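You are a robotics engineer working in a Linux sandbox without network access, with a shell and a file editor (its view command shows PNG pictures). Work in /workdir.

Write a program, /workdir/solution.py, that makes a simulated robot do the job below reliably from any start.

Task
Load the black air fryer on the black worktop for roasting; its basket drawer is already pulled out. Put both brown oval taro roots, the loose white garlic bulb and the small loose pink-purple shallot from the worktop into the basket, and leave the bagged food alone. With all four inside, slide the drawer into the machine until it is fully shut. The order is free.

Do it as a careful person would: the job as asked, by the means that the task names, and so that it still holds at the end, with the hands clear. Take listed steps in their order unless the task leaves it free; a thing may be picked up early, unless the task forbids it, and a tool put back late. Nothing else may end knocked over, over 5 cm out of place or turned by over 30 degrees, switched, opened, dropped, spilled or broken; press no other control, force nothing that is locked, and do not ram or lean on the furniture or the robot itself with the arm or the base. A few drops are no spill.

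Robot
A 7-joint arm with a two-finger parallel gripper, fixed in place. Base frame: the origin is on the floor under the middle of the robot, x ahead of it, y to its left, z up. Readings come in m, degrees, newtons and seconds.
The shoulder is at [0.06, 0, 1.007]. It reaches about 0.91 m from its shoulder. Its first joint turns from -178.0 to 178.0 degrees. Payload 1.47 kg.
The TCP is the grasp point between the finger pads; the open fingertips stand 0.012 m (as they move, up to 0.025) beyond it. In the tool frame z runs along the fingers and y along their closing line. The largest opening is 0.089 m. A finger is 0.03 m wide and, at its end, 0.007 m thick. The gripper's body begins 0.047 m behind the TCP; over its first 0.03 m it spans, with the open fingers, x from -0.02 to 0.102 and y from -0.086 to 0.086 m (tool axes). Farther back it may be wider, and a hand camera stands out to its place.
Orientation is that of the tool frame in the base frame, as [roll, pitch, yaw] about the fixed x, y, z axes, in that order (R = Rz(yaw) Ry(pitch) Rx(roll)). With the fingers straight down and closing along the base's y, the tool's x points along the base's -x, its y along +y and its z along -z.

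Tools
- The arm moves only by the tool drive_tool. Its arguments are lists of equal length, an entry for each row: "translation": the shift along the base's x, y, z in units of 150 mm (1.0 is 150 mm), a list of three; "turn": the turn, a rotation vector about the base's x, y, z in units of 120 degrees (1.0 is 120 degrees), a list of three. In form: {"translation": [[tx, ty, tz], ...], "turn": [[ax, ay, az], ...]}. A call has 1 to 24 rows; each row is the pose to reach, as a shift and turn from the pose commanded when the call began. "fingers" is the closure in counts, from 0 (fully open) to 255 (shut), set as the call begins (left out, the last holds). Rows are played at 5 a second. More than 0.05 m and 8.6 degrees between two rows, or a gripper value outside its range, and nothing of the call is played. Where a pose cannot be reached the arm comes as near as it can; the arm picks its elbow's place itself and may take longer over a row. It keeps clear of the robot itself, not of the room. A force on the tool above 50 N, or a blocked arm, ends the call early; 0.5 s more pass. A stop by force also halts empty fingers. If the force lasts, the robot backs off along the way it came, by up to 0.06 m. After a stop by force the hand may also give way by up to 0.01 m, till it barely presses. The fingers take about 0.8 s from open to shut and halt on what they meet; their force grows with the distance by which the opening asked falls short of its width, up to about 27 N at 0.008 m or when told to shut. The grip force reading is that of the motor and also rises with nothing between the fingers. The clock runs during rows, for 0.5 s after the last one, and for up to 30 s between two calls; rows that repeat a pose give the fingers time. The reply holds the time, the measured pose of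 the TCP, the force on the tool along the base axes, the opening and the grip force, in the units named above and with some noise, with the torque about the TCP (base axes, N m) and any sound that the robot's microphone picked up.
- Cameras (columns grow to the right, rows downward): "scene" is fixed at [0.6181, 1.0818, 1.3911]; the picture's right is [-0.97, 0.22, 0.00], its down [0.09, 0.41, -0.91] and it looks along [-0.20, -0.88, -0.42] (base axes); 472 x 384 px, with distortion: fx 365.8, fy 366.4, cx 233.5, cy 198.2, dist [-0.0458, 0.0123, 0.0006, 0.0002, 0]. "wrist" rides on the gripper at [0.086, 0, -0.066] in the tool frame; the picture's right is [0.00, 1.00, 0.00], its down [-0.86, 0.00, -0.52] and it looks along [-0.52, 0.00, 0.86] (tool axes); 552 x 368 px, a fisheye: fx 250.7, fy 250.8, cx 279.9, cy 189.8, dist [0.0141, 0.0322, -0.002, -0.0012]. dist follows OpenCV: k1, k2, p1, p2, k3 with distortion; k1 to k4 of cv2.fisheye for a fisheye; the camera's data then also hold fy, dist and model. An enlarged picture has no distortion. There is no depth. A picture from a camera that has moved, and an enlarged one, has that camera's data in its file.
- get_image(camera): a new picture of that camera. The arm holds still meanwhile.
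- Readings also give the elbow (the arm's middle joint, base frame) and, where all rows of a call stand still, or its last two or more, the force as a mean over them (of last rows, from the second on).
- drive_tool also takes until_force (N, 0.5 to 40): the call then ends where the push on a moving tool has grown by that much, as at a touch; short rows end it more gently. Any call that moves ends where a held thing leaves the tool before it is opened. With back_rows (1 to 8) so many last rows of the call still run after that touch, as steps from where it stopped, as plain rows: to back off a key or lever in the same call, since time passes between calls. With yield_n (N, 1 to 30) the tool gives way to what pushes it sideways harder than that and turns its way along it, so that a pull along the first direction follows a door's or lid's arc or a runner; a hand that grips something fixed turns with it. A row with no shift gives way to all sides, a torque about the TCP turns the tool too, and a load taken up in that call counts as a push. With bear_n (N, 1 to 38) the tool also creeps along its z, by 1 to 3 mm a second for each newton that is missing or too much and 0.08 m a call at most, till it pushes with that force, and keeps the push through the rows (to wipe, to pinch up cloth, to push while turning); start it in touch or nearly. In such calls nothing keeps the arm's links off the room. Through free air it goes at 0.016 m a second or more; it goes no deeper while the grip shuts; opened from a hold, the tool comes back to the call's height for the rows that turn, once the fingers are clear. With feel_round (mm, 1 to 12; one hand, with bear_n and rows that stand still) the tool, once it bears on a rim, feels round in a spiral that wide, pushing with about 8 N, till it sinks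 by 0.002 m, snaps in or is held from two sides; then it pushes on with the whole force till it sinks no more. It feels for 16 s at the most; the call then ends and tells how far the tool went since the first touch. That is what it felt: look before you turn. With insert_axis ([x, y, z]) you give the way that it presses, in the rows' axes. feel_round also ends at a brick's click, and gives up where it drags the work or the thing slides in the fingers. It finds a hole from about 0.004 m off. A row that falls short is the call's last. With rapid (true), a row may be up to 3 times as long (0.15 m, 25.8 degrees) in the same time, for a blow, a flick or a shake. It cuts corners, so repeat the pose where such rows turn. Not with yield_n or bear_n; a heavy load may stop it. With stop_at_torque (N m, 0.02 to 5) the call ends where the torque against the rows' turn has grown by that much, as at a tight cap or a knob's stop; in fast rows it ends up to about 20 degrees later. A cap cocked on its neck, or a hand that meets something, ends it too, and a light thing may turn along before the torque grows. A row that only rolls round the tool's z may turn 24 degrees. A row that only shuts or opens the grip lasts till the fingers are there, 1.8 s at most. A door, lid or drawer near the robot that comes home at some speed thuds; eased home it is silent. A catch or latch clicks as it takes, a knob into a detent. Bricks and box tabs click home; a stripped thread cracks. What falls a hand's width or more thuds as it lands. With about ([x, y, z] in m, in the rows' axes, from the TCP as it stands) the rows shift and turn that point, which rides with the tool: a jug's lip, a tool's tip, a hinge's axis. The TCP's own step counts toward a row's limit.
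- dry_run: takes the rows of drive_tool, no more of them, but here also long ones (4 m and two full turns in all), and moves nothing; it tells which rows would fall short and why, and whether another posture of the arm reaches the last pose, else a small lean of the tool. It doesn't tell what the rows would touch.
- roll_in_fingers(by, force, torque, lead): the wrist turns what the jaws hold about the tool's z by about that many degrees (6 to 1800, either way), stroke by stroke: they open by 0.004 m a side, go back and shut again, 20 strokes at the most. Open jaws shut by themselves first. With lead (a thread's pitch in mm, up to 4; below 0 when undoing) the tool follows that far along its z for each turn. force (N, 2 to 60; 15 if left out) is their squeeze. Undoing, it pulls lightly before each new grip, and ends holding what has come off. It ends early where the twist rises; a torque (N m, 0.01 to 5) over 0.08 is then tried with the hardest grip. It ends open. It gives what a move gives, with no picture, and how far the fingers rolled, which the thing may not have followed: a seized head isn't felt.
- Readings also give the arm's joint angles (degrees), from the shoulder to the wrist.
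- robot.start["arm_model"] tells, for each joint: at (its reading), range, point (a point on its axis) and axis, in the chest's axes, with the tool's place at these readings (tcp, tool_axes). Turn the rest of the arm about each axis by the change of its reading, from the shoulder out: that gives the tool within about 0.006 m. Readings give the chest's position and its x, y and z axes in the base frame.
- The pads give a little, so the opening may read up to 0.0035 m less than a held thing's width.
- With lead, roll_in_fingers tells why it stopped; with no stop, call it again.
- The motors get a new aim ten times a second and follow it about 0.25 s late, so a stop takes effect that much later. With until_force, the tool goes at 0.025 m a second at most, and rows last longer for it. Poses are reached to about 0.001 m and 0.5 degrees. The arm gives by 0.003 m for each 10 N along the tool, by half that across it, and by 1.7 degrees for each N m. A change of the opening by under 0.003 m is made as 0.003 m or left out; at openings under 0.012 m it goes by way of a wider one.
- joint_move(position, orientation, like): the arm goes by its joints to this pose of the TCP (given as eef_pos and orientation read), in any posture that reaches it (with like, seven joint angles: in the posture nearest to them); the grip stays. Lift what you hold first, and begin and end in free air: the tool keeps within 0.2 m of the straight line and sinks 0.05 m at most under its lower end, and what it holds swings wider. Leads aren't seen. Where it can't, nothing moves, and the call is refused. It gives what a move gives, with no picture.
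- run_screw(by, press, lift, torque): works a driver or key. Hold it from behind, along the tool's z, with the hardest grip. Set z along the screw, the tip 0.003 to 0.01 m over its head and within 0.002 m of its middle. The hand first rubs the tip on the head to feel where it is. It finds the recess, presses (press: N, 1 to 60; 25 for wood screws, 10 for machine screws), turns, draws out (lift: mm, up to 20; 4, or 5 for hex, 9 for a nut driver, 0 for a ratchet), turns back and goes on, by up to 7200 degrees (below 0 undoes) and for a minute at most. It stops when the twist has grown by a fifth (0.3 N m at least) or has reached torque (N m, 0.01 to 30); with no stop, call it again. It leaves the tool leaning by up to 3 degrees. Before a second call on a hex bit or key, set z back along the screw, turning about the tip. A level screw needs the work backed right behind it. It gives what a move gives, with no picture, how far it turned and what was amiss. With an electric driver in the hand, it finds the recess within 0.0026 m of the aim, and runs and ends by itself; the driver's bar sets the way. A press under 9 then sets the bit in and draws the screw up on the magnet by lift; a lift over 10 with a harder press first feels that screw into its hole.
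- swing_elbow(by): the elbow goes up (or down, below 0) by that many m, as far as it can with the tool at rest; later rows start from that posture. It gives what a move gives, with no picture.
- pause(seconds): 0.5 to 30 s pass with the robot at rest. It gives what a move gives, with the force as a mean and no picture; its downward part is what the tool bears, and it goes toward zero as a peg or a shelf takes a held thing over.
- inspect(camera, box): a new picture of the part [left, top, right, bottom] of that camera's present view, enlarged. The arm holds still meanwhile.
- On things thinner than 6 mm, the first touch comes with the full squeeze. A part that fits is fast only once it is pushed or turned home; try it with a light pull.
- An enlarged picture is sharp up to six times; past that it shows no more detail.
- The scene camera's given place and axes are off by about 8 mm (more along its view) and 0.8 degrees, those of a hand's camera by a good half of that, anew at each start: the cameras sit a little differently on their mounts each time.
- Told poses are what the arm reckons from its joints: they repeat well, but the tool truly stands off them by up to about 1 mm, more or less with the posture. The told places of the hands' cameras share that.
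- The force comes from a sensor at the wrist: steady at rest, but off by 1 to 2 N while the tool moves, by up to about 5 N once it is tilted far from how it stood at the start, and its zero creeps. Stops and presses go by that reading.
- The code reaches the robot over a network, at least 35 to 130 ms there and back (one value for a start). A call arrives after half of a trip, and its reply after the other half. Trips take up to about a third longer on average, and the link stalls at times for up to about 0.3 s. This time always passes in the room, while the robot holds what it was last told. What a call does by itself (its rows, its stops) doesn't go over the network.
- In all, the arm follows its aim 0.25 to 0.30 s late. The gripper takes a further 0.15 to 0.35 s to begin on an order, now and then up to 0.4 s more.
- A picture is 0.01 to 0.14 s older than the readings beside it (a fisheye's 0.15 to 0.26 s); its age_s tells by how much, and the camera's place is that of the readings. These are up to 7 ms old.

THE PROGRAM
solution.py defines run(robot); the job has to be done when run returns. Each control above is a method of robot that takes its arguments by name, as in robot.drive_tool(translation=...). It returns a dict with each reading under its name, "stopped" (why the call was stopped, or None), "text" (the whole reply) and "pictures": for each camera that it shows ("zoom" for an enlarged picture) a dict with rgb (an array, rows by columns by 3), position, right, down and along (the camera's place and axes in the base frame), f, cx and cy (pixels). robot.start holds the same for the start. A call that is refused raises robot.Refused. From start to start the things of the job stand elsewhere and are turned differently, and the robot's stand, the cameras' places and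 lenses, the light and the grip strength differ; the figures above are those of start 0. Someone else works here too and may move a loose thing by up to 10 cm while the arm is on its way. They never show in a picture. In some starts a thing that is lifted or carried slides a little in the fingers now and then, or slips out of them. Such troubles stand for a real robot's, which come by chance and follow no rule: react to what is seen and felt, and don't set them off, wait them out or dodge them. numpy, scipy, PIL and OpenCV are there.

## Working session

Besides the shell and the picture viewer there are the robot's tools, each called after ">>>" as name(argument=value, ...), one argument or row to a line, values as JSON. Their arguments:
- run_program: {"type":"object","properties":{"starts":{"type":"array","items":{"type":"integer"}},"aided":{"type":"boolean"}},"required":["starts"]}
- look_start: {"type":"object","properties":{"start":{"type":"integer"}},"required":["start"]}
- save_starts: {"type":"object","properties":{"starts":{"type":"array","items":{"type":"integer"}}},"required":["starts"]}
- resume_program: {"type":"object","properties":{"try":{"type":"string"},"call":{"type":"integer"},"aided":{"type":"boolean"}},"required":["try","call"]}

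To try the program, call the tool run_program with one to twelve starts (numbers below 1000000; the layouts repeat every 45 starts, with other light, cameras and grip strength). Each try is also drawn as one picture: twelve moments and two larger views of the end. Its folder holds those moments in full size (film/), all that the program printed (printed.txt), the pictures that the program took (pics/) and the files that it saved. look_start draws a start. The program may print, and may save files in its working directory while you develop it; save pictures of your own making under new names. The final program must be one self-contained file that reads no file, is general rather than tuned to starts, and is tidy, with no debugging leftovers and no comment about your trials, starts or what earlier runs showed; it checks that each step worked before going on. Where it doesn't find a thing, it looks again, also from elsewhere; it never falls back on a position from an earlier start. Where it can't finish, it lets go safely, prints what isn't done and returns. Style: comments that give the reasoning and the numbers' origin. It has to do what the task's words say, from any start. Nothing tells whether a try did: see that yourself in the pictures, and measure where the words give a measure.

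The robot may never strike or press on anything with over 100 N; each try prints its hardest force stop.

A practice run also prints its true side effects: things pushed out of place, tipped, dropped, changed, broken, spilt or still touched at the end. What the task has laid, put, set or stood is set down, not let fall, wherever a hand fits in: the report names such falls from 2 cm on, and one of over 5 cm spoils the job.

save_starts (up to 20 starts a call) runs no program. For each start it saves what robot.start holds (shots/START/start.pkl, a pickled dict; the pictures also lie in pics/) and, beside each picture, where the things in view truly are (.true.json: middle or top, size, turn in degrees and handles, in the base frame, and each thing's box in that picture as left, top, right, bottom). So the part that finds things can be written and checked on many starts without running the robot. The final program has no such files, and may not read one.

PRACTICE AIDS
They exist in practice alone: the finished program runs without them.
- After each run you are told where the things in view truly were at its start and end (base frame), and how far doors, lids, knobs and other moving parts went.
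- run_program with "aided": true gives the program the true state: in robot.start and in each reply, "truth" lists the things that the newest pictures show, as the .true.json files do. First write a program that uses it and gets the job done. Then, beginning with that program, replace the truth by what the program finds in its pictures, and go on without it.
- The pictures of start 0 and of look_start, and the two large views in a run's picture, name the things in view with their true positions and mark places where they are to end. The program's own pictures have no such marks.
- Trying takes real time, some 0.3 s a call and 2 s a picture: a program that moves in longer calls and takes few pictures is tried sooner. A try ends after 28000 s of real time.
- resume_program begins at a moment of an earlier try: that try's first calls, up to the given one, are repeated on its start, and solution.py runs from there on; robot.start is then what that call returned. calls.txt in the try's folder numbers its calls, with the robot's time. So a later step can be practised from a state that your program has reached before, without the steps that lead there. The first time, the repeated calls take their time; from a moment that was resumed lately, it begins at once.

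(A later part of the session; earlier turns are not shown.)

```bash
cd /workdir; cat dev/p2_plan.py dev/p3_see.py
```

```text
# ---------------------------------------------------------------------------------------------
# Clearance and planning
# ---------------------------------------------------------------------------------------------
AMPLE = 0.016           # more room than this is no gain: sight and arm together err by about 3 mm
LEAST_ROOM = -0.002     # the shapes are generous, and the hand feels its way where it is tight
TIP_ROOM = 0.003        # under the fingertips, which the arm places to 1 mm
CARRY_Z = 1.015         # a load hangs up to 0.04 under the TCP and has to clear the basket's rim


def beyond(*excess):
    """Signed distance to a prism, from how far a point lies outside it along each direction."""
    outside = np.sqrt(sum(np.maximum(e, 0) ** 2 for e in excess))
    return outside + np.minimum(functools.reduce(np.maximum, excess), 0)


def box_distance(coords, low, high):
    return beyond(*(np.maximum(a - c, c - b) for c, a, b in zip(coords, low, high)))


def oval_distance(offsets, half_axes):
    """Signed distance to an ellipse or ellipsoid, measured along the ray from its middle."""
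    scaled = np.sqrt(sum((c / h) ** 2 for c, h in zip(offsets, half_axes))) + 1e-6
    return np.sqrt(sum(c ** 2 for c in offsets)) * (1 - 1 / scaled)


def split(points):
    """x, y and z as arrays of their own, in single precision: the distances take a third the time."""
    return [points[..., k].astype(np.float32) for k in range(3)]


@dataclass
class World:
    arm: ArmModel
    fryer: Frame
    room: Frame
    opening: float
    things: list = field(default_factory=list)

    def in_basket(self, points):
        a, left, z = split(self.fryer.from_base(points))
        return (np.maximum(abs(a - BASKET_MIDDLE + self.opening), abs(left)) < BASKET_INSIDE) & (z > BASKET_FLOOR)

    def loose(self):
        return [thing for thing in self.things if not self.in_basket(thing.centre)]

    def lacking(self, things):
        """The kinds that these things lack to make up the job's four."""
        return [kind for kind, count in WANTED.items() for _ in range(count - sum(t.kind == kind for t in things))]

    def on_worktop(self, points):
        """Whether places are on the worktop beside the fryer."""
        a, left, _ = split(self.room.from_base(points))
        return (WORKTOP_EDGE + 0.005 < a) & (a < 0.25) & (0.11 < left) & (left < 0.75)

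    def distance(self, points, skip=None):
        """From points to the nearest obstacle, leaving out the worktop and the basket's floor."""
        a, left, z = split(self.room.from_base(points))
        found = [box_distance((a, left, z), *box) for box in ROOM_BOXES]
        found += [beyond(oval_distance((a - at_a, left - at_left), half_axes), np.maximum(foot - z, z - top))
                  for at_a, at_left, *half_axes, foot, top in ROOM_OVALS]
        a, left, z = split(self.fryer.from_base(points))
        found += [box_distance((a, left, z), *box) for box in FRYER_BOXES]
        a = a + np.float32(self.opening)
        found += [box_distance((a, left, z), *box) for box in DRAWER_BOXES]
        # The basket's wall is a ring round a square whose corners have a 20 mm radius.
        middle, corner = (BASKET_INSIDE + BASKET_OUTSIDE) / 2, 0.02
        ring = beyond(np.abs(a - BASKET_MIDDLE) - middle + corner, np.abs(left) - middle + corner) - corner
        found.append(beyond(np.abs(ring) - (BASKET_OUTSIDE - middle), z - BASKET_RIM))
        for thing in self.things:
            if thing is not skip:
                # Brushing what already lies in the basket does no harm, so it needs less room.
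                allowance = 0.008 if self.in_basket(thing.centre) else 0.0
                offsets = split((points - thing.centre) @ thing.axes())
                found.append(oval_distance(offsets, HALF_SIZE[thing.kind]) + allowance)
        return functools.reduce(np.minimum, found)

    def sight(self, eyes, target):
        """The room round the lines of sight to a place."""
        return replace(self, things=[]).distance(np.linspace(eyes, target, 48)).min(0)

    def clearance(self, poses, gap, load=None, skip=None):
        """The least room round hand, load and forearm at each pose; below zero also where the
        arm is too near a limit of its own."""
        shape, poses = poses.shape[:-1], poses.reshape(-1, 6)
        hand, radii = hand_balls(poses, gap, load)
        wrist, forearm, joint6, _, spare = self.arm.posture(poses)
        right = unit(np.cross(tool_axes(poses)[..., 2], forearm))
        links = wrist[:, None] + FOREARM_BALLS[:, :2] @ np.stack([-forearm, right], 1)
        points, radii = np.hstack([hand, links]), np.r_[radii, FOREARM_BALLS[:, 2]]
        room = (self.distance(points, skip) - radii).min(1)
        # Only fingers and load may come down to the worktop. The robot's own column is 0.11 thick.
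        body = hand[:, :len(BODY_BALLS)]
        above = (body[..., 2] - BODY_BALLS[:, 3]).min(1) - WORKTOP_Z
        column = np.linalg.norm(body[..., :2] - self.arm.shoulder[:2], axis=-1).min(1) - 0.11
        # Keep off the stretched and the folded elbow and the straight wrist.
        limits = np.min([spare - 0.012, 0.48 - spare, joint6 - 20 * DEG], axis=0)
        return np.min([room, above, column, np.where(limits < 0, limits, 1)], axis=0).reshape(shape)


def between(poses, step, turn):
    """Poses along straight legs through the given ones, without the first."""
    out = []
    for a, b in zip(poses[:-1], poses[1:]):
        change = b - a
        count = max(np.linalg.norm(change[:3]) / step, (np.hypot(*change[3:5]) + abs(change[5])) / turn, 1)
        out.append(np.linspace(a, b, int(np.ceil(count)) + 1)[1:])
    return np.vstack(out)


def shifted(poses, by):
    out = np.array(poses, float)
    out[..., :3] += by
    return out


def leans(degrees, ways):
    """Upright, and each of these leans in so many directions."""
    bearings = np.arange(ways) * 2 * np.pi / ways
    return np.vstack([[0, 0]] + [d * DEG * np.c_[np.cos(bearings), np.sin(bearings)] for d in degrees])


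def crossed(*tables):
    """Every row of each table beside every row of the others."""
    tables = [np.reshape(table, (len(table), -1)) for table in tables]
    index = np.indices([len(table) for table in tables]).reshape(len(tables), -1)
    return np.hstack([table[i] for table, i in zip(tables, index)])


def extent(half, axes, directions):
    """How far an ellipsoid reaches from its centre along directions."""
    return np.linalg.norm(np.einsum("...ij,...i->...j", axes, directions) * half, axis=-1)


def tip_drop(axes, gap):
    """How far the lowest corner of a fingertip lies under the TCP."""
    return (-linkage(gap)[1] * axes[..., 2, 2] + PAD_HALF_WIDTH * np.abs(axes[..., 2, 0])
            + (gap / 2 + PAD_THICKNESS) * np.abs(axes[..., 2, 1]))


def retry_cost(failed, poses):
    """A cost for poses within about 30 mm and 20 degrees of one that has failed."""
    near = np.repeat((0.03, 20 * DEG), 3)
    return sum(0.012 * np.exp(-np.sum(((poses - pose) / near) ** 2, axis=1)) for pose in failed)


def search(choices, build, room_at, spread):
    """The choice with the best room less cost: first from a table, then from round its best.

    build(choices) gives the end poses, the poses from which a straight way leads there, and
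    the costs, in metres of room that they are worth. room_at(poses, choices) gives the room.
    Returns the choice, its room and its score.
    """
    rng = np.random.default_rng(0)
    found = [(choices[0], -1.0, -np.inf)]
    for scale in (1.0, 0.6, 0.3, 0.0):
        ends, starts, costs = build(choices)
        order = np.argsort(costs)
        for batch in np.array_split(order, max(len(order) // 300, 1)):
            if AMPLE - costs[batch[0]] <= found[0][2]:
                break
            room = room_at(ends[batch], choices[batch])
            top = np.argsort(costs[batch] - np.minimum(room, AMPLE))[:16]
            batch = batch[top]
            way = np.linspace(ends[batch], starts[batch], 9)[1:]
            room = np.minimum(room[top], room_at(way, choices[batch]).min(0))
            found += zip(choices[batch], room, np.minimum(room, AMPLE) - costs[batch])
            found = sorted(found, key=lambda entry: -entry[2])[:6]
        seeds = np.repeat([entry[0] for entry in found], 50, axis=0)
        choices = seeds + scale * np.array(spread) * rng.standard_normal(seeds.shape)
    return found[0]


@dataclass
class Grasp:
    thing: Thing
    pose: np.ndarray
    hover: np.ndarray
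    width: float
    open_gap: float
    room: float
    score: float

    def held(self):
        """The thing's centre and axes in the tool frame."""
        axes = tool_axes(self.pose)
        return (self.thing.centre - self.pose[:3]) @ axes, axes.T @ self.thing.axes()

    def load(self):
        """The held thing as balls in the tool frame."""
        centre, axes = self.held()
        length, width, _ = self.thing.half
        return rod(centre - (length - width) * axes[:, 0], centre + (length - width) * axes[:, 0], width, 3)


def plan_grasp(world, thing, failed=(), like=None):
    """The best way to take a thing, coming in along the fingers: unlike the poses that have
    failed, and close to an earlier grasp if one is given.

    A choice is the lean (2), the spin, and how far the pads stand aside of the thing's middle.
    """
    def widths(choices):
        axes = tool_axes(np.c_[np.zeros((len(choices), 3)), choices[:, :3]])
        width = 2 * extent(thing.half, thing.axes(), axes[..., 1])
        # About 10 mm a side for the fingers to pass, in steps so that choices share a hand shape.
        return axes, width, np.minimum(np.ceil((width + 0.018) / 0.004) * 0.004, FULL_GAP)

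    def build(choices):
        axes, width, open_gap = widths(choices)
        aside = np.clip(choices[:, 3], -0.008, 0.008)
        middle = thing.centre + aside[:, None] * axes[..., 0]
        # Go as deep as the worktop allows, up to 18 mm of pad beyond the thing's middle.
        drop = np.maximum(tip_drop(axes, width), tip_drop(axes, open_gap))
        tip = linkage(width)[1]
        bite = np.minimum(tip + (WORKTOP_Z + TIP_ROOM + drop - middle[:, 2]) / axes[:, 2, 2], 0.018)
        poses = world.arm.unwound(np.c_[middle - (tip - bite)[:, None] * axes[..., 2], choices[:, :3]])
        # Flat pads touch an ellipsoid at its outermost points, which must lie well on the pads.
        normal = axes[..., 1] @ thing.axes()
        touch = (normal * thing.half ** 2 / (width[:, None] / 2)) @ thing.axes().T
        off_side = np.abs(dot(touch, axes[..., 0]))[:, 0] + np.abs(aside)
        off_tip = bite - np.abs(dot(touch, axes[..., 2]))[:, 0]
        costs = (0.004 * np.hypot(choices[:, 0], choices[:, 1]) / (30 * DEG)
                 + 0.5 * np.maximum(width - 2 * thing.half[1], 0)
                 + 0.3 * off_side + 2 * np.maximum(off_side - 0.010, 0)
                 + 1.0 * np.maximum(0.008 - off_tip, 0) + 5 * np.maximum(0.004 - off_tip, 0)
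                 + 0.001 * np.abs(poses[:, 5] - world.fryer.yaw - 110 * DEG)
                 + world.arm.overwound(poses) + retry_cost(failed, poses))
        return poses, shifted(poses, -0.07 * axes[..., 2]), costs

    def room_at(poses, choices):
        gaps = widths(choices)[2]
        room = np.empty(poses.shape[:-1])
        for gap in np.unique(gaps):
            room[..., gaps == gap] = world.clearance(poses[..., gaps == gap, :], gap, skip=thing)
        return room

    table = crossed(leans(range(8, 65, 8), 12), thing.heading + np.arange(24) * 15 * DEG, (-0.007, 0, 0.007))
    if like:
        table = crossed([like.pose[3:]], (-0.007, -0.003, 0, 0.003, 0.007))
    choice, room, score = search(table, build, room_at, (5 * DEG, 5 * DEG, 7 * DEG, 0.004))
    poses, hovers, _ = build(choice[None])
    _, width, open_gap = widths(choice[None])
    return Grasp(thing, poses[0], hovers[0], width[0], open_gap[0], room, score)


@dataclass
class Placing:
    pose: np.ndarray
    over: np.ndarray
    open_gap: float
    room: float


def plan_placing(world, grasp, failed=()):
    """A free spot on the basket's floor and a straight way down to it for the held thing.

    A choice is the lean (2), the spin, the spot (2) and the slope of the way down (2).
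    """
    open_gap = grasp.width + 0.012
    centre, held_axes = grasp.held()
    half, load = grasp.thing.half, grasp.load()
    # The taro roots go to the sides and the small things behind them, so that all four fit.
    usual = (-0.03, 0.06) if grasp.thing.kind == "taro root" else (0.025, 0.03)

    def build(choices):
        axes = tool_axes(np.c_[np.zeros((len(choices), 3)), choices[:, :3]])
        offset = axes @ centre
        resting = BASKET_FLOOR + extent(half, axes @ held_axes, np.array([0, 0, 1.0])) - offset[:, 2]
        height = np.maximum(resting, BASKET_FLOOR + TIP_ROOM + tip_drop(axes, open_gap))
        poses = np.c_[choices[:, 3:5] - offset[:, :2], height, choices[:, :3]]
        overs = shifted(poses, (CARRY_Z - height)[:, None] * np.c_[choices[:, 5:7], np.ones(len(choices))])
        poses, overs = world.arm.pose(world.fryer, poses), world.arm.pose(world.fryer, overs)
        costs = (0.15 * np.hypot(choices[:, 3] - usual[0], np.abs(choices[:, 4]) - usual[1])
                 + 0.5 * (height + offset[:, 2] - BASKET_FLOOR - half[2])
                 + 0.002 * np.hypot(choices[:, 0], choices[:, 1]) / (24 * DEG)
                 + 0.002 * np.hypot(choices[:, 5], choices[:, 6])
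                 + 0.001 * np.abs(poses[:, 5] - grasp.pose[5]) + world.arm.overwound(poses) + retry_cost(failed, poses))
        return poses, overs, costs

    def room_at(poses, _):
        return world.clearance(poses, open_gap, load, skip=grasp.thing)

    spots = crossed((-0.05, -0.025, 0, 0.025), np.linspace(-0.06, 0.06, 5))
    table = crossed(leans((10, 20), 8), np.r_[50:151:20, -50:-151:-20] * DEG, spots)
    table = np.c_[table, 0.7 * table[:, :2]]
    choice, room, _ = search(table, build, room_at, (4 * DEG, 4 * DEG, 8 * DEG, 0.008, 0.008, 0.06, 0.06))
    poses, overs, _ = build(choice[None])
    return Placing(poses[0], overs[0], open_gap, room)


def plan_route(world, start, goal, gap, load=None, skip=None):
    """A way between two poses in the open, with up to three corners, or None; and its room.

    Short ways are preferred, and with a load those that stay low over the worktop or the basket,
    from where it can be fetched again should it slip.
    """
    def raised(pose, by_a, z):
        out = shifted(pose, by_a * world.fryer.axes()[:, 0])
        out[2] = max(out[2], z)
        return out

    ends = [[None] + [raised(pose, a, z) for a in (0, -0.04, -0.1) for z in (0, CARRY_Z, 1.09) if a or z > pose[2]]
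            for pose in (start, goal)]
    middles = [None] + [np.r_[world.fryer.to_base(place), turn[3:]]
                        for place in ((-0.01, 0.28, CARRY_Z), (-0.04, 0.30, 1.07), (-0.18, 0.15, 1.10))
                        for turn in (goal, (start + goal) / 2, start)]
    routes = [[start] + [pose for pose in corners if pose is not None] + [goal]
              for corners in itertools.product(ends[0], middles, ends[1])]

    def leg_cost(a, b):
        length = np.linalg.norm(b[:3] - a[:3])
        along, left, z = world.fryer.from_base(np.linspace(a[:3], b[:3], 8)).T
        edge = np.where(np.abs(left) < BASKET_INSIDE, PANEL_BACK - world.opening, WORKTOP_EDGE)
        exposed = (np.clip(edge + 0.06 - along, 0, 0.12) + np.maximum(z - CARRY_Z, 0) / 2) / 0.06
        return 0.0002 + length * (0.01 + (0 if load is None else 0.03 * exposed.mean()))

    legs = {}

    def leg_room(a, b):
        key = a.tobytes() + b.tobytes()
        if key not in legs:
            legs[key] = world.clearance(between([a, b], 0.012, 6 * DEG), gap, load, skip).min()
        return legs[key]

    # No way can have more room than its ends have.
    at_start, at_goal = world.clearance(np.array([start, goal]), gap, load, skip)
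    wanted = min(0.025 if load is None else AMPLE, at_start, at_goal)
    best = (None, -1.0, -np.inf)
    for cost, index in sorted((sum(map(leg_cost, r[:-1], r[1:])), i) for i, r in enumerate(routes)):
        if wanted - cost <= best[2]:
            break
        room = min(map(leg_room, routes[index][:-1], routes[index][1:]))
        # The shapes are generous by up to 15 mm at their corners. A way that cuts deeper would hit.
        if room > min(at_start, 0) - 0.015 and min(room, wanted) - cost > best[2]:
            best = (routes[index][1:], room, min(room, wanted) - cost)
    return best[:2]


CAMERA_PLACE = np.array([0.086, 0, -0.066])
BEST_SIGHT = np.array([-0.34, 0, 0.94])     # above the picture's middle, clear of the fingers


def plan_view(world, target, spin, distance):
    """A pose from which the wrist camera sees a place, near the given spin if there is room."""
    table = crossed(leans((10, 20, 30, 40), 12), np.arange(-45, 46, 15) * DEG)
    axes = tool_axes(np.c_[np.zeros((len(table), 3)), table + (0, 0, spin)])
    eyes = target - distance * axes @ BEST_SIGHT
    poses = world.arm.unwound(np.c_[eyes - axes @ CAMERA_PLACE, table + (0, 0, spin)])
    sight = world.sight(eyes, target + (eyes - target) / 8)     # the place itself may be hemmed in
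    score = (np.minimum(world.clearance(poses, FULL_GAP), 0.04) + np.minimum(sight, 0.02)
             - 0.02 * np.hypot(table[:, 0], table[:, 1]) - 0.015 * np.abs(table[:, 2]) - world.arm.overwound(poses))
    return poses[np.argmax(score)]


# ---------------------------------------------------------------------------------------------
# Pictures
# ---------------------------------------------------------------------------------------------
class View:
    """A picture with its camera. hand holds the balls (base frame) of the hand in front of it."""

    def __init__(self, picture, hand=np.zeros((0, 4)), mount=np.zeros(6)):
        self.picture, self.rgb, self.hand = picture, picture["rgb"], hand
        self.focal = np.array([picture["f"], picture.get("fy", picture["f"])])
        self.middle = np.array([picture["cx"], picture["cy"]])
        self.fisheye = picture.get("model") == "fisheye"
        self.dist = np.array(picture["dist"], float)
        self.remount(mount)

    def remount(self, mount):
        """Correct the told place by the mount's error: a shift and a turn in the camera's axes."""
        told = np.c_[self.picture["right"], self.picture["down"], self.picture["along"]]
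        self.position = self.picture["position"] + told @ mount[:3]
        self.axes = told @ Rotation.from_rotvec(mount[3:]).as_matrix()

    def project(self, points):
        """Pixels of base-frame points."""
        x, y, z = np.moveaxis((points - self.position) @ self.axes, -1, 0)
        across = np.hypot(x, y) + 1e-9
        angle = np.arctan2(across, z)
        if self.fisheye:
            radius, terms = angle, self.dist
        else:       # the tangential terms move a pixel by less than the mount's error does
            radius, terms = np.tan(np.minimum(angle, 1.0)), self.dist[[0, 1, 4]]
        scale = radius * np.polyval(np.r_[terms[::-1], 1], radius ** 2) / across
        return np.stack([x * scale, y * scale], -1) * self.focal + self.middle

    def rays(self, pixels):
        """Base-frame directions of the wrist camera's pixels."""
        flat = (np.asarray(pixels, float) - self.middle) / self.focal
        radius = np.linalg.norm(flat, axis=-1, keepdims=True) + 1e-9
        angle = radius
        for _ in range(6):
            angle = radius / np.polyval(np.r_[self.dist[::-1], 1], angle ** 2)
        return np.concatenate([flat / radius * np.sin(angle), np.cos(angle)], -1) @ self.axes.T

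    def on_level(self, pixels, z):
        rays = self.rays(pixels)
        return self.position + rays * (z - self.position[2]) / np.minimum(rays[..., 2:], -1e-3)

    def sample(self, image, points):
        """An image's values where points show, and 0 outside the picture."""
        pixels = self.project(points).astype(np.float32)
        rows = pixels.reshape(len(pixels), -1, 2)
        return cv2.remap(image, rows, None, cv2.INTER_LINEAR).reshape(pixels.shape[:-1] + image.shape[2:])

    def pixels(self):
        return np.dstack(np.indices(self.rgb.shape[:2])[::-1])

    def open_view(self):
        """1 where the picture shows the room, 0 on the hand and the fisheye's black corners."""
        mask = np.float32(np.linalg.norm((self.pixels - self.middle) / self.focal, axis=-1) < 1.08)
        for *centre, radius in self.hand:
            offset = centre - self.position
            if offset @ self.axes[:, 2] > 0.02:
                size = self.focal[0] * (radius + 0.004) / np.linalg.norm(offset)
                cv2.circle(mask, np.int32(self.project(np.array(centre))), int(size), 0, -1)
        return mask

    def log_colour(self):
        """In logarithms an edge's step doesn't depend on the light. The offset quiets the grain."""
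        return np.log(cv2.GaussianBlur(self.rgb.astype(np.float32), (0, 0), 0.8) + 12)

    def grey(self):
        return self.log_colour.max(2)

    def tone(self):
        """From -1 on black things to 1 on the light ones, whatever the exposure; 0 where hidden."""
        dark, light = np.percentile(self.grey[self.open_view > 0], (12, 80))
        return np.float32(np.clip(4 * (self.grey - dark) / (light - dark) - 2, -1, 1) * self.open_view)
```

```bash
cd /workdir; cat dev/p4_find.py dev/debug.py
```

```text
# ---------------------------------------------------------------------------------------------
# Finding the fryer. A "fit" is its frame (x, y, yaw) and how far the drawer stands out.
# ---------------------------------------------------------------------------------------------
BLACK_POINTS = np.vstack([
    grid((0.08, 0.16, 0.24, 0.32), (-0.12, 0, 0.12), (0.96, 1.06, 1.17)),       # in the housing
    grid((-0.10, -0.04, 0.02), (-0.10, 0, 0.10), (0.87, 0.94)),                 # in the basket
    grid((-0.05, -0.01, 0.03), np.linspace(0.18, 0.54, 7), [WORKTOP_Z])])
LIGHT_POINTS = np.vstack([
    grid([-0.08], np.linspace(0.25, 0.65, 9), (0.62, 0.74)),                    # cabinet's front
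    grid((0.00, 0.04, 0.08), (-0.26, -0.32), (0.98, 1.02)),                     # rice cooker
    grid((0.14, 0.18, 0.22), (0.45, 0.51), (0.98, 1.03)),                       # bag of crackers
    grid((0.12, 0.22, 0.32), (-0.1, 0.1), [1.29]),                              # air over the fryer
    grid([-0.25], (-0.1, 0, 0.1), (0.93, 1.00))])                               # air before the drawer


def placed(fits, points, slides=0):
    """Base-frame places of fryer-frame points for each fit; those that slide go with the drawer."""
    x, y, yaw, opening = fits.T[..., None]
    a, left, z = points.T
    a = a - opening * slides
    cosine, sine = np.cos(yaw), np.sin(yaw)
    return np.stack([x + cosine * a - sine * left, y + sine * a + cosine * left, z + 0 * x], -1)


def climb(score, fit, spread, rounds, count=150):
    """The best fit near a given one, by sampling round the best of the last samples."""
    rng = np.random.default_rng(0)
    spread = np.diag(np.square(spread))
    for _ in range(rounds):
        fits = rng.multivariate_normal(fit, spread, count)
        best = fits[np.argsort(-score(fits))[:count // 8]]
        spread = 0.3 * spread + 0.7 * (best - fit).T @ (best - fit) / len(best)
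        fit = best.mean(0)
    return fit, score(fit[None])[0]


def rough_fit(views):
    """Where the fryer's black bulk and its light surroundings match the pictures best."""
    points = np.vstack([BLACK_POINTS, LIGHT_POINTS])
    weights = np.r_[np.full(len(BLACK_POINTS), -1 / len(BLACK_POINTS)),
                    np.full(len(LIGHT_POINTS), 1 / len(LIGHT_POINTS))] / (2 * len(views))
    tones = [cv2.GaussianBlur(view.tone, (0, 0), 3) for view in views]

    def score(fits):
        at = placed(fits, points)
        return sum(view.sample(tone, at) @ weights for view, tone in zip(views, tones))

    # Any bearing, with the drawer facing the robot and within its reach.
    a, left, yaw = grid(np.arange(0.3, 0.8, 0.04), np.arange(-0.4, 0.45, 0.04), np.arange(-180, 180, 6) * DEG).T
    fits = np.c_[a * np.cos(yaw) - left * np.sin(yaw), a * np.sin(yaw) + left * np.cos(yaw), yaw, TRAVEL + 0 * a]
    scores = np.concatenate([score(part) for part in np.array_split(fits, 20)])
    return max((climb(score, fit, (0.03, 0.03, 4 * DEG, 0), 8) for fit in fits[np.argsort(-scores)[:4]]),
               key=lambda found: found[1])[0]


def outline(eye, low, high, radius, spacing):
    """Points and outward normals on the outline of a box with rounded edges, seen from eye."""
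    low, high = np.add(low, radius), np.subtract(high, radius)
    found = []
    for axis, corner in itertools.product(range(3), grid((-1, 1), (-1, 1))):
        outward, length = np.insert(corner, axis, 0), high[axis] - low[axis]
        count = int(length / spacing)
        points = np.tile(np.where(outward > 0, high, low), (count, 1))
        points[:, axis] += length * (np.arange(count) + 0.5) / max(count, 1)
        sight = points - eye
        normals = unit(np.cross(sight, np.eye(3)[axis]))
        normals *= np.sign(normals @ outward)[:, None]
        found.append(np.c_[points + radius * normals, normals][(normals * outward).min(1) >= 0])
    return np.vstack(found)


def fryer_marks(view, fit):
    """Rows of a point on an edge, the way to its lighter side, and 1 if it goes with the drawer:
    the black front panel, the steel handle before it, and the two grey dials."""
    eye = Frame(*fit[:3]).from_base(view.position) + (fit[3], 0, 0)
    panel = outline(eye, *DRAWER_BOXES[0], 0.006, 0.006)
    bars = [((0, -0.045), (0, 0.045))] + [((0.01, left), (0.03, left)) for left in (-HANDLE_HALF, HANDLE_HALF)]
    handle = np.vstack([outline(eye, np.r_[a, HANDLE_Z] - HANDLE_RADIUS, np.r_[b, HANDLE_Z] + HANDLE_RADIUS,
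                                HANDLE_RADIUS, 0.004) for a, b in bars])
    angles = np.arange(24) * 15 * DEG
    spokes = np.c_[0 * angles, np.cos(angles), np.sin(angles)]
    dials = np.vstack([np.c_[(DIAL_FACE, left, DIAL_Z) + DIAL_RADIUS * spokes, spokes]
                       for left in (-DIAL_LEFT, DIAL_LEFT)])
    return np.vstack([np.c_[rows[:, :3], lighter * rows[:, 3:], np.full(len(rows), slides)]
                      for rows, lighter, slides in ((panel, 1, 1), (handle, -1, 1), (dials, -1, 0))])


def beside(view, image, fits, marks, out):
    return view.sample(image, placed(fits, marks[:, :3] + out * marks[:, 3:6], marks[:, 6]))


def contrast(view, fits, marks, reach):
    """For each fit, how much lighter the marks' light side is than the other. It draws from far."""
    return sum(np.sign(share) * beside(view, view.tone, fits, marks, share * reach).mean(1)
               for share in (-1, -0.6, -0.25, 0.25, 0.6, 1)) / 6


def sharpness(view, fits, marks, reach):
    """For each fit, how much of an edge lies right on the marks, black on black included."""
    reach = max(reach / 2, 0.0012)      # about a pixel
    step = beside(view, view.grey, fits, marks, reach) - beside(view, view.grey, fits, marks, -reach)
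    return (np.tanh(2 * np.abs(step)) * beside(view, view.open_view, fits[:1], marks, 0)).mean(1)


def refit(fit, views, measure, doubts):
    """Move a fit onto the edges that the views show, in ever smaller steps; and its score."""
    for doubt in doubts:
        marks = [fryer_marks(view, fit) for view in views]
        fit, score = climb(lambda fits: sum(measure(view, fits, rows, doubt) for view, rows in zip(views, marks)),
                           fit, (doubt, doubt, 2 * doubt, min(doubt, 0.015)), 6, 200)
    return fit, score


def fit_room(fryer, views):
    """The fryer's frame, turned and shifted to the worktop's edge, which views from over the
    worktop show against the light floor."""
    marks = grid([WORKTOP_EDGE], np.linspace(0.18, 0.55, 60), [WORKTOP_Z], [-1], [0], [0], [0])
    shifts, turns = grid(np.arange(-0.02, 0.02, 0.001), np.arange(-4, 4, 0.2) * DEG).T
    fits = np.c_[fryer.to_base(shifts[:, None] * (1, 0, 0))[:, :2], fryer.yaw + turns, 0 * turns]
    return Frame(*fits[np.argmax(sum(contrast(view, fits, marks, 0.003) for view in views)), :3])


def measure_opening(world, view):
    """How far the drawer stands out. Highlights run beside its edges, so it takes a clearly
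    better match to believe that it has moved."""
    fits = grid([world.fryer.x], [world.fryer.y], [world.fryer.yaw], np.arange(-0.02, TRAVEL + 0.02, 0.001))
    parts = np.array_split(fits, 24)        # the outline changes as the drawer moves
    scores = [sharpness(view, part, fryer_marks(view, part.mean(0)), 0.004) for part in parts]
    return fits[np.argmax(np.concatenate(scores) - np.minimum(4 * np.abs(fits[:, 3] - world.opening), 0.06)), 3]




# ===== practice only =====
import pickle as _pk, time as _tm
np.set_printoptions(suppress=True, precision=1, linewidth=250)
_LOG = []; _J = []
def _p(*a):
    print(f"[{_J[0].hand.reading['t']:.0f}]" if _J else '', *a, file=open('debug.txt', 'a'))
def _loc(p):
    w = _J[0].world
    if w is None: return p[:3] * 1000
    q = w.fryer.from_base(p[:3]) * 1000
    return q if len(p) == 3 else np.r_[q, np.array(p[3:5]) @ w.fryer.axes()[:2, :2] / DEG, (p[5] - w.fryer.yaw) / DEG].round(0)
def _wrap(cls, name, after):
    f = getattr(cls, name)
    def g(*a, **k):
        r = f(*a, **k); after(r, *a, **k); return r
    setattr(cls, name, g)
_wrap(Job, '__init__', lambda r, s, robot: (_J.clear(), _J.append(s), _LOG.clear()))
def _play(r, h, rows, **o):
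    if not r and h.reading is not None:
        rd = h.reading
        _p('  short', o, 'at', _loc(h.pose), 'goal', _loc(rows[-1]), 'F', rd['force'], 'gap', rd['finger_gap'], (rd['stopped'] or '').split(';')[0].replace('the force on the tool changed by as much as was asked','touch'), h.sounds, [k for k in rd if 'reach' in k])
    elif h.sounds: _p('  heard', h.sounds, _loc(h.pose))
_wrap(Hand, 'play', _play)
_wrap(Hand, 'view', lambda v, h, reply=None: _LOG.append(dict(t=h.reading['t'], picture=v.picture, hand=v.hand, pose=h.pose, mount=h.mount, gap=h.gap, world=_w(), truth=h.reading.get('truth'))))
def _w():
    w = _J[0].world if _J else None
    return w and dict(fryer=(w.fryer.x, w.fryer.y, w.fryer.yaw), room=(w.room.x, w.room.y, w.room.yaw), opening=w.opening, things=[(t.kind, t.centre, t.heading) for t in w.things])
def _things(w): return ' '.join(f"{t.kind[0]}{'B' if w.in_basket(t.centre) else ''}({t.centre[0]*1000:.0f},{t.centre[1]*1000:.0f})" for t in w.things)
_wrap(Job, 'note', lambda r, j, v: _p(f'  view{len(_LOG)-1}', _things(j.world), f'open {j.world.opening:.3f}'))
_wrap(Job, 'survey', lambda r, j: _p('survey', np.r_[j.world.fryer.x * 1000, j.world.fryer.y * 1000, j.world.fryer.yaw / DEG], 'room', np.r_[j.world.room.x * 1000, j.world.room.y * 1000, j.world.room.yaw / DEG], round(j.world.opening, 3), 'mount', j.hand.mount[:3] * 1000, j.hand.mount[3:] / DEG))
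_wrap(Job, 'aim', lambda g, j, g0: _p('aim', g0.thing.kind, f'room0 {g0.room*1000:.0f}', g and f'room {g.room*1000:.0f} width {g.width*1000:.0f} pose {_loc(g.pose)} moved {(g.thing.centre-g0.thing.centre)[:2]*1000}'))
_wrap(Job, 'take', lambda r, j, g: _p('take', r, 'gap', j.hand.gap))
_wrap(Job, 'set_down', lambda r, j, over, pose, gap, **k: _p('set_down', r, _loc(pose), k))
_wrap(Job, 'draw_out', lambda r, j: _p('draw_out', j.world.opening, np.r_[j.world.fryer.x * 1000, j.world.fryer.y * 1000]))
_wrap(Job, 'push_home', lambda r, j: _p('push_home', r, j.world.opening))
_wrap(Job, 'shut', lambda r, j: _p('shut', j.world.opening))
_plan_route = plan_route
def plan_route(*a, **k):
    r = _plan_route(*a, **k)
    if r[1] < _J[0].doubt: _p(f'  tight route {r[1]*1000:.0f} to', _loc(a[2]))
    return r
_run = run
def run(robot):
    try: _run(robot)
    finally:
        _p('end'); _pk.dump(_LOG, open('log.pkl', 'wb'))
```

```bash
cd /workdir; cat dev/p7_job.py
```

```text
# ---------------------------------------------------------------------------------------------
# The job. Poses are given in the fryer's frame.
# ---------------------------------------------------------------------------------------------
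# From here the handle shows against the black panel, and both dials between the fingers.
FRONT_VIEW = (-0.21, 0.10, 1.12, -33 * DEG, 0, 160 * DEG)
BASKET_VIEWS = [(-0.08, 0.02, 1.10, 0, 0, 140 * DEG), (-0.07, 0.00, 1.10, 0, 0, 80 * DEG)]
# The place looked at, the spin and the camera's distance. The first three look from three sides,
# which gives the camera's mount away; the others look into the corners.
WORKTOP_VIEWS = [((0.04, 0.33, 0.84), 160 * DEG, 0.34), ((0.04, 0.36, 0.84), 80 * DEG, 0.28),
                 ((0.04, 0.33, 0.84), -20 * DEG, 0.28), ((0.08, 0.18, 0.84), 130 * DEG, 0.24),
                 ((0.08, 0.56, 0.84), 180 * DEG, 0.26), ((0.16, 0.36, 0.84), 180 * DEG, 0.24)]
# At this spin the camera and the hand's wide side stay clear of the housing.
DRAWER_SPIN = 130 * DEG
FRYER_MATCH = 0.17      # the fryer's edges give 0.24 or more
TOUCH = 4               # N; the reading is off by up to 2 N while the hand moves
EMPTY_GAP = 0.012       # half the smallest thing's width
MOST_FETCHES = 14


class Job:
    def __init__(self, robot):
        self.hand = Hand(robot)
        self.world = None
        self.doubt = 0.025      # how far off the world may be known
        self.grasp = None       # by which a thing is held
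        self.failed = []        # grasp poses that didn't work

    # ----- Getting about and looking -----
    def local(self, pose):
        return self.hand.arm.pose(self.world.fryer, pose)

    def go(self, goal):
        """Go to a pose in the open, feeling the way where it is tight. True on arrival."""
        load, skip = (self.grasp.load(), self.grasp.thing) if self.grasp else (None, None)
        route, room = plan_route(self.world, self.hand.pose, goal, self.hand.gap, load, skip)
        if route is None:
            return False
        if room > self.doubt:
            return self.hand.move(route)
        return self.hand.feel(route, 2 * TOUCH)     # turning the hand shifts the force reading

    def view_from(self, pose, gap=FULL_GAP):
        """The view from a pose, with the fingers opened out of its way."""
        if self.go(pose) and self.hand.gap < gap - 0.005:
            self.hand.grip(gap)
        self.hand.raise_elbow()
        return self.hand.view()

    def worktop_view(self, target, spin, distance):
        room = self.world.room
        return self.view_from(plan_view(self.world, room.to_base(target), room.yaw + spin, distance))

    def note(self, view):
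        self.world.things = things_after(self.world, view)

    def believe(self, fit):
        self.world = World(self.hand.arm, Frame(*fit[:3]), Frame(*fit[:3]), min(fit[3], TRAVEL))

    def find_fryer(self):
        """Its fit, and the view from the front that bears it out."""
        robot = self.hand.robot
        views = [View(robot.start["pictures"]["scene"]), self.hand.view(robot.start)]
        fit = rough_fit(views)
        for _ in range(5):
            self.believe(fit)
            front = self.view_from(self.local(FRONT_VIEW))
            close, match = refit(fit, [front], contrast, (0.03, 0.015, 0.008, 0.004))
            if match < FRYER_MATCH:
                views += [front, View(robot.get_image(camera="scene")["pictures"]["scene"])]
                fit = rough_fit(views)
            elif np.linalg.norm(close[:2] - fit[:2]) > 0.03:
                fit = close
            else:
                return close, front
        raise Unfinished("the air fryer wasn't found")

    def survey(self):
        fit, front = self.find_fryer()
        self.believe(fit)
        above = self.view_from(self.local(BASKET_VIEWS[0]))
        tops = [self.worktop_view(*view) for view in WORKTOP_VIEWS[:3]]
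        views = [front, above, *tops]
        self.hand.mount = measure_mount(self.world, views)
        for view in views:
            view.remount(self.hand.mount)
        fit, _ = refit(fit, [front], contrast, (0.008, 0.004))
        fit, _ = refit(fit, [front, above], sharpness, (0.004, 0.002, 0.001))
        self.believe(fit)
        self.world.room = fit_room(self.world.fryer, tops[1:])
        self.set_opening(fit[3])
        self.doubt = 0.005
        for view in views[1:]:
            self.note(view)

    def look_round(self):
        """Look over the worktop, and from further places for as long as a thing is missing."""
        for view in WORKTOP_VIEWS:
            self.note(self.worktop_view(*view))
            if not self.world.lacking(self.world.things):
                return
        self.look_into_basket()

    def look_into_basket(self):
        for pose in BASKET_VIEWS:
            view = self.view_from(self.local(pose))
            if pose is BASKET_VIEWS[0]:
                self.set_opening(measure_opening(self.world, view))
            self.note(view)
            if not self.world.lacking(self.world.things):
                return

    # ----- The drawer -----
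    def set_opening(self, opening, at_stop=False):
        """The panel's place is seen better than the housing's. So where the drawer is at its
        stop, or seems to be beyond it, it is the housing that is taken to be off."""
        self.world.opening = TRAVEL if at_stop else min(opening, TRAVEL)
        x, y, _ = self.world.fryer.to_base((self.world.opening - opening, 0, 0))
        self.world.fryer = Frame(x, y, self.world.fryer.yaw)

    def draw_out(self):
        """Hook the shut fingers behind the panel's top and draw the drawer to its stop."""
        def behind(opening, z):     # the fingers touch the panel when the TCP is 16 mm behind it
            return self.local((PANEL_BACK + 0.016 - opening, 0, z, 0, 0, DRAWER_SPIN))

        clear, at_stop = self.world.opening - 0.014, False
        self.hand.grip(0)
        if self.go(behind(clear, 1.06)) and self.hand.feel([behind(clear, PANEL_Z[1])], TOUCH):
            for force in (TOUCH, 3 * TOUCH):
                self.hand.feel([behind(TRAVEL + 0.015, PANEL_Z[1])], force)
                reached = PANEL_BACK + 0.016 - self.world.fryer.from_base(self.hand.pose[:3])[0]
                if reached > TRAVEL - 0.012:
                    break
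            self.world.opening, at_stop = min(reached, TRAVEL), bool(self.hand.reading["stopped"])
            self.hand.move([behind(reached - 0.012, PANEL_Z[1]), behind(reached - 0.012, 1.06)], 0.012)
        opening = measure_opening(self.world, self.view_from(self.local(BASKET_VIEWS[0])))
        self.set_opening(opening, at_stop and opening > TRAVEL - 0.02)      # the housing may be 15 mm off

    def push_home(self):
        """Push the handle's bar with the shut fingers. True if the drawer ran against its end."""
        def before(opening, lean):  # the fingers touch the bar when the TCP is 26 mm before its middle
            return self.local((-0.026 - opening, 0, HANDLE_Z + 0.005, -lean, 0, DRAWER_SPIN))

        # Near the housing the wrist leans back, away from the dials.
        opening, lean = self.world.opening, 15 * DEG
        first = before(opening + 0.02, np.interp(opening, (0.05, TRAVEL), (lean, 0)))
        self.hand.grip(0)
        if not self.go(first):
            return False
        # A catch may take up to 40 N. Push only as hard as it takes to hear it click.
        clicked = False
        for force in (12, 25, 38):
            on_the_way = [before(0.05, lean)] if opening > 0.06 else []
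            self.hand.feel([*on_the_way, before(-0.018, lean)], force)
            clicked = clicked or "click" in self.hand.sounds
            opening = -0.026 - self.world.fryer.from_base(self.hand.pose[:3])[0]
            if clicked and opening < 0.012:
                break
        stopped = bool(self.hand.reading["stopped"])
        self.world.opening = max(opening, 0)
        self.hand.move([before(opening + 0.05, lean)], 0.012)
        return stopped and opening < 0.012

    def shut(self):
        self.world.things = []      # they go with the drawer
        for _ in range(3):
            home = self.push_home()
            self.world.opening = max(measure_opening(self.world, self.view_from(self.local(FRONT_VIEW))), 0)
            if home and self.world.opening < 0.015:
                return
        raise Unfinished("the drawer doesn't stay shut")

    # ----- The things -----
    def aim(self, grasp):
        """Go to just before a grasp and mend it by a look from there. None if the thing has gone."""
        for _ in range(3):
            self.hand.grip(grasp.open_gap)
            self.note(self.view_from(grasp.hover, grasp.open_gap))
            thing = next((thing for thing in self.world.loose() if thing.same_as(grasp.thing)), None)
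            if thing is None:
                return None
            mended = plan_grasp(self.world, thing, self.failed, grasp)
            if mended.room < min(grasp.room, 0.005):
                mended = max(mended, plan_grasp(self.world, thing, self.failed), key=lambda plan: plan.score)
            if np.linalg.norm(mended.hover[:3] - self.hand.pose[:3]) < 0.035:
                return mended
            grasp = mended
        return None

    def take(self, grasp):
        """Pick a thing up. True if it is held, clear of the worktop."""
        grasp = self.aim(grasp)
        if grasp is None or grasp.room < LEAST_ROOM:
            return False
        self.hand.grip(grasp.open_gap)
        if not self.go(grasp.hover):
            self.failed.append(grasp.pose)
            return False
        self.hand.feel([grasp.pose], TOUCH)
        if np.linalg.norm(self.hand.pose[:3] - grasp.pose[:3]) < 0.004:
            self.hand.grip(0)
            if max(grasp.width - 0.014, EMPTY_GAP) < self.hand.gap < grasp.width + 0.010:
                self.grasp = replace(grasp, pose=self.hand.pose, width=self.hand.gap + 0.002)
                self.hand.move([grasp.hover], 0.012)
                return self.holds()
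            self.hand.grip(grasp.open_gap)
        self.failed.append(grasp.pose)
        self.hand.move([grasp.hover], 0.012)
        return False

    def holds(self):
        """Whether the thing is still in the fingers. If it isn't, where it lies is unknown."""
        if self.hand.reading["stopped"]:
            self.hand.grip(0)       # a thing that slips ends the call before the fingers have closed up
        if self.hand.gap < EMPTY_GAP:
            print(f"The {self.grasp.thing.kind} slipped out of the fingers.")
            self.forget()
        return self.grasp is not None

    def forget(self):
        self.world.things = [thing for thing in self.world.things if thing is not self.grasp.thing]
        self.grasp = None

    def set_down(self, over, pose, open_gap, anywhere=False):
        """Lower the held thing till it touches, and let it go there. True if it is out of the hand."""
        arrived = self.go(over)
        if not self.holds():
            return True
        if not arrived and not anywhere:
            return False
        self.hand.feel([pose, shifted(pose, (0, 0, -0.01))], TOUCH - 1)
        # It may have slid a little in the fingers; a touch higher up is on something else.
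        if self.holds() and (anywhere or self.hand.pose[2] < pose[2] + 0.018):
            self.hand.grip(open_gap)
            self.forget()
        self.hand.move([over], 0.015)
        return self.grasp is None or not self.holds()

    def put_in_basket(self):
        for _ in range(3):
            placing = plan_placing(self.world, self.grasp, self.failed)
            if placing.room < LEAST_ROOM:
                break
            if self.set_down(placing.over, placing.pose, placing.open_gap):
                return
            self.failed.append(placing.pose)
        self.put_back()

    def put_back(self):
        self.set_down(self.grasp.hover, self.grasp.pose, self.grasp.open_gap, anywhere=True)

    def load(self):
        """Fetch the things, the easiest first: each one gone leaves more room for the next."""
        for _ in range(MOST_FETCHES):
            if self.world.opening < TRAVEL - 0.01:
                self.draw_out()
            self.look_round()
            if not self.world.loose():
                break
            grasps = [plan_grasp(self.world, thing, self.failed) for thing in self.world.loose()]
            grasp = max(grasps, key=lambda plan: plan.score)
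            if grasp.room < LEAST_ROOM:
                break
            if self.take(grasp):
                self.put_in_basket()
                self.look_into_basket()
                if not self.outside():
                    return
        if self.outside():
            raise Unfinished("not in the basket: " + ", ".join(self.outside()) + "; the drawer is left open")

    def outside(self):
        return self.world.lacking([thing for thing in self.world.things if self.world.in_basket(thing.centre)])

    def withdraw(self):
        """Leave off safely: what is held goes back to where it lay, and the hand stands clear."""
        if self.grasp:
            self.put_back()
        if self.world:
            self.go(self.local(FRONT_VIEW))


def run(robot):
    job = Job(robot)
    try:
        job.survey()
        job.load()
        job.shut()
        print("Done: the four things are in the basket and the drawer is shut.")
    except (Unfinished, robot.Refused) as trouble:
        print(f"Not done: {trouble}")
        with contextlib.suppress(robot.Refused):
            job.withdraw()
```

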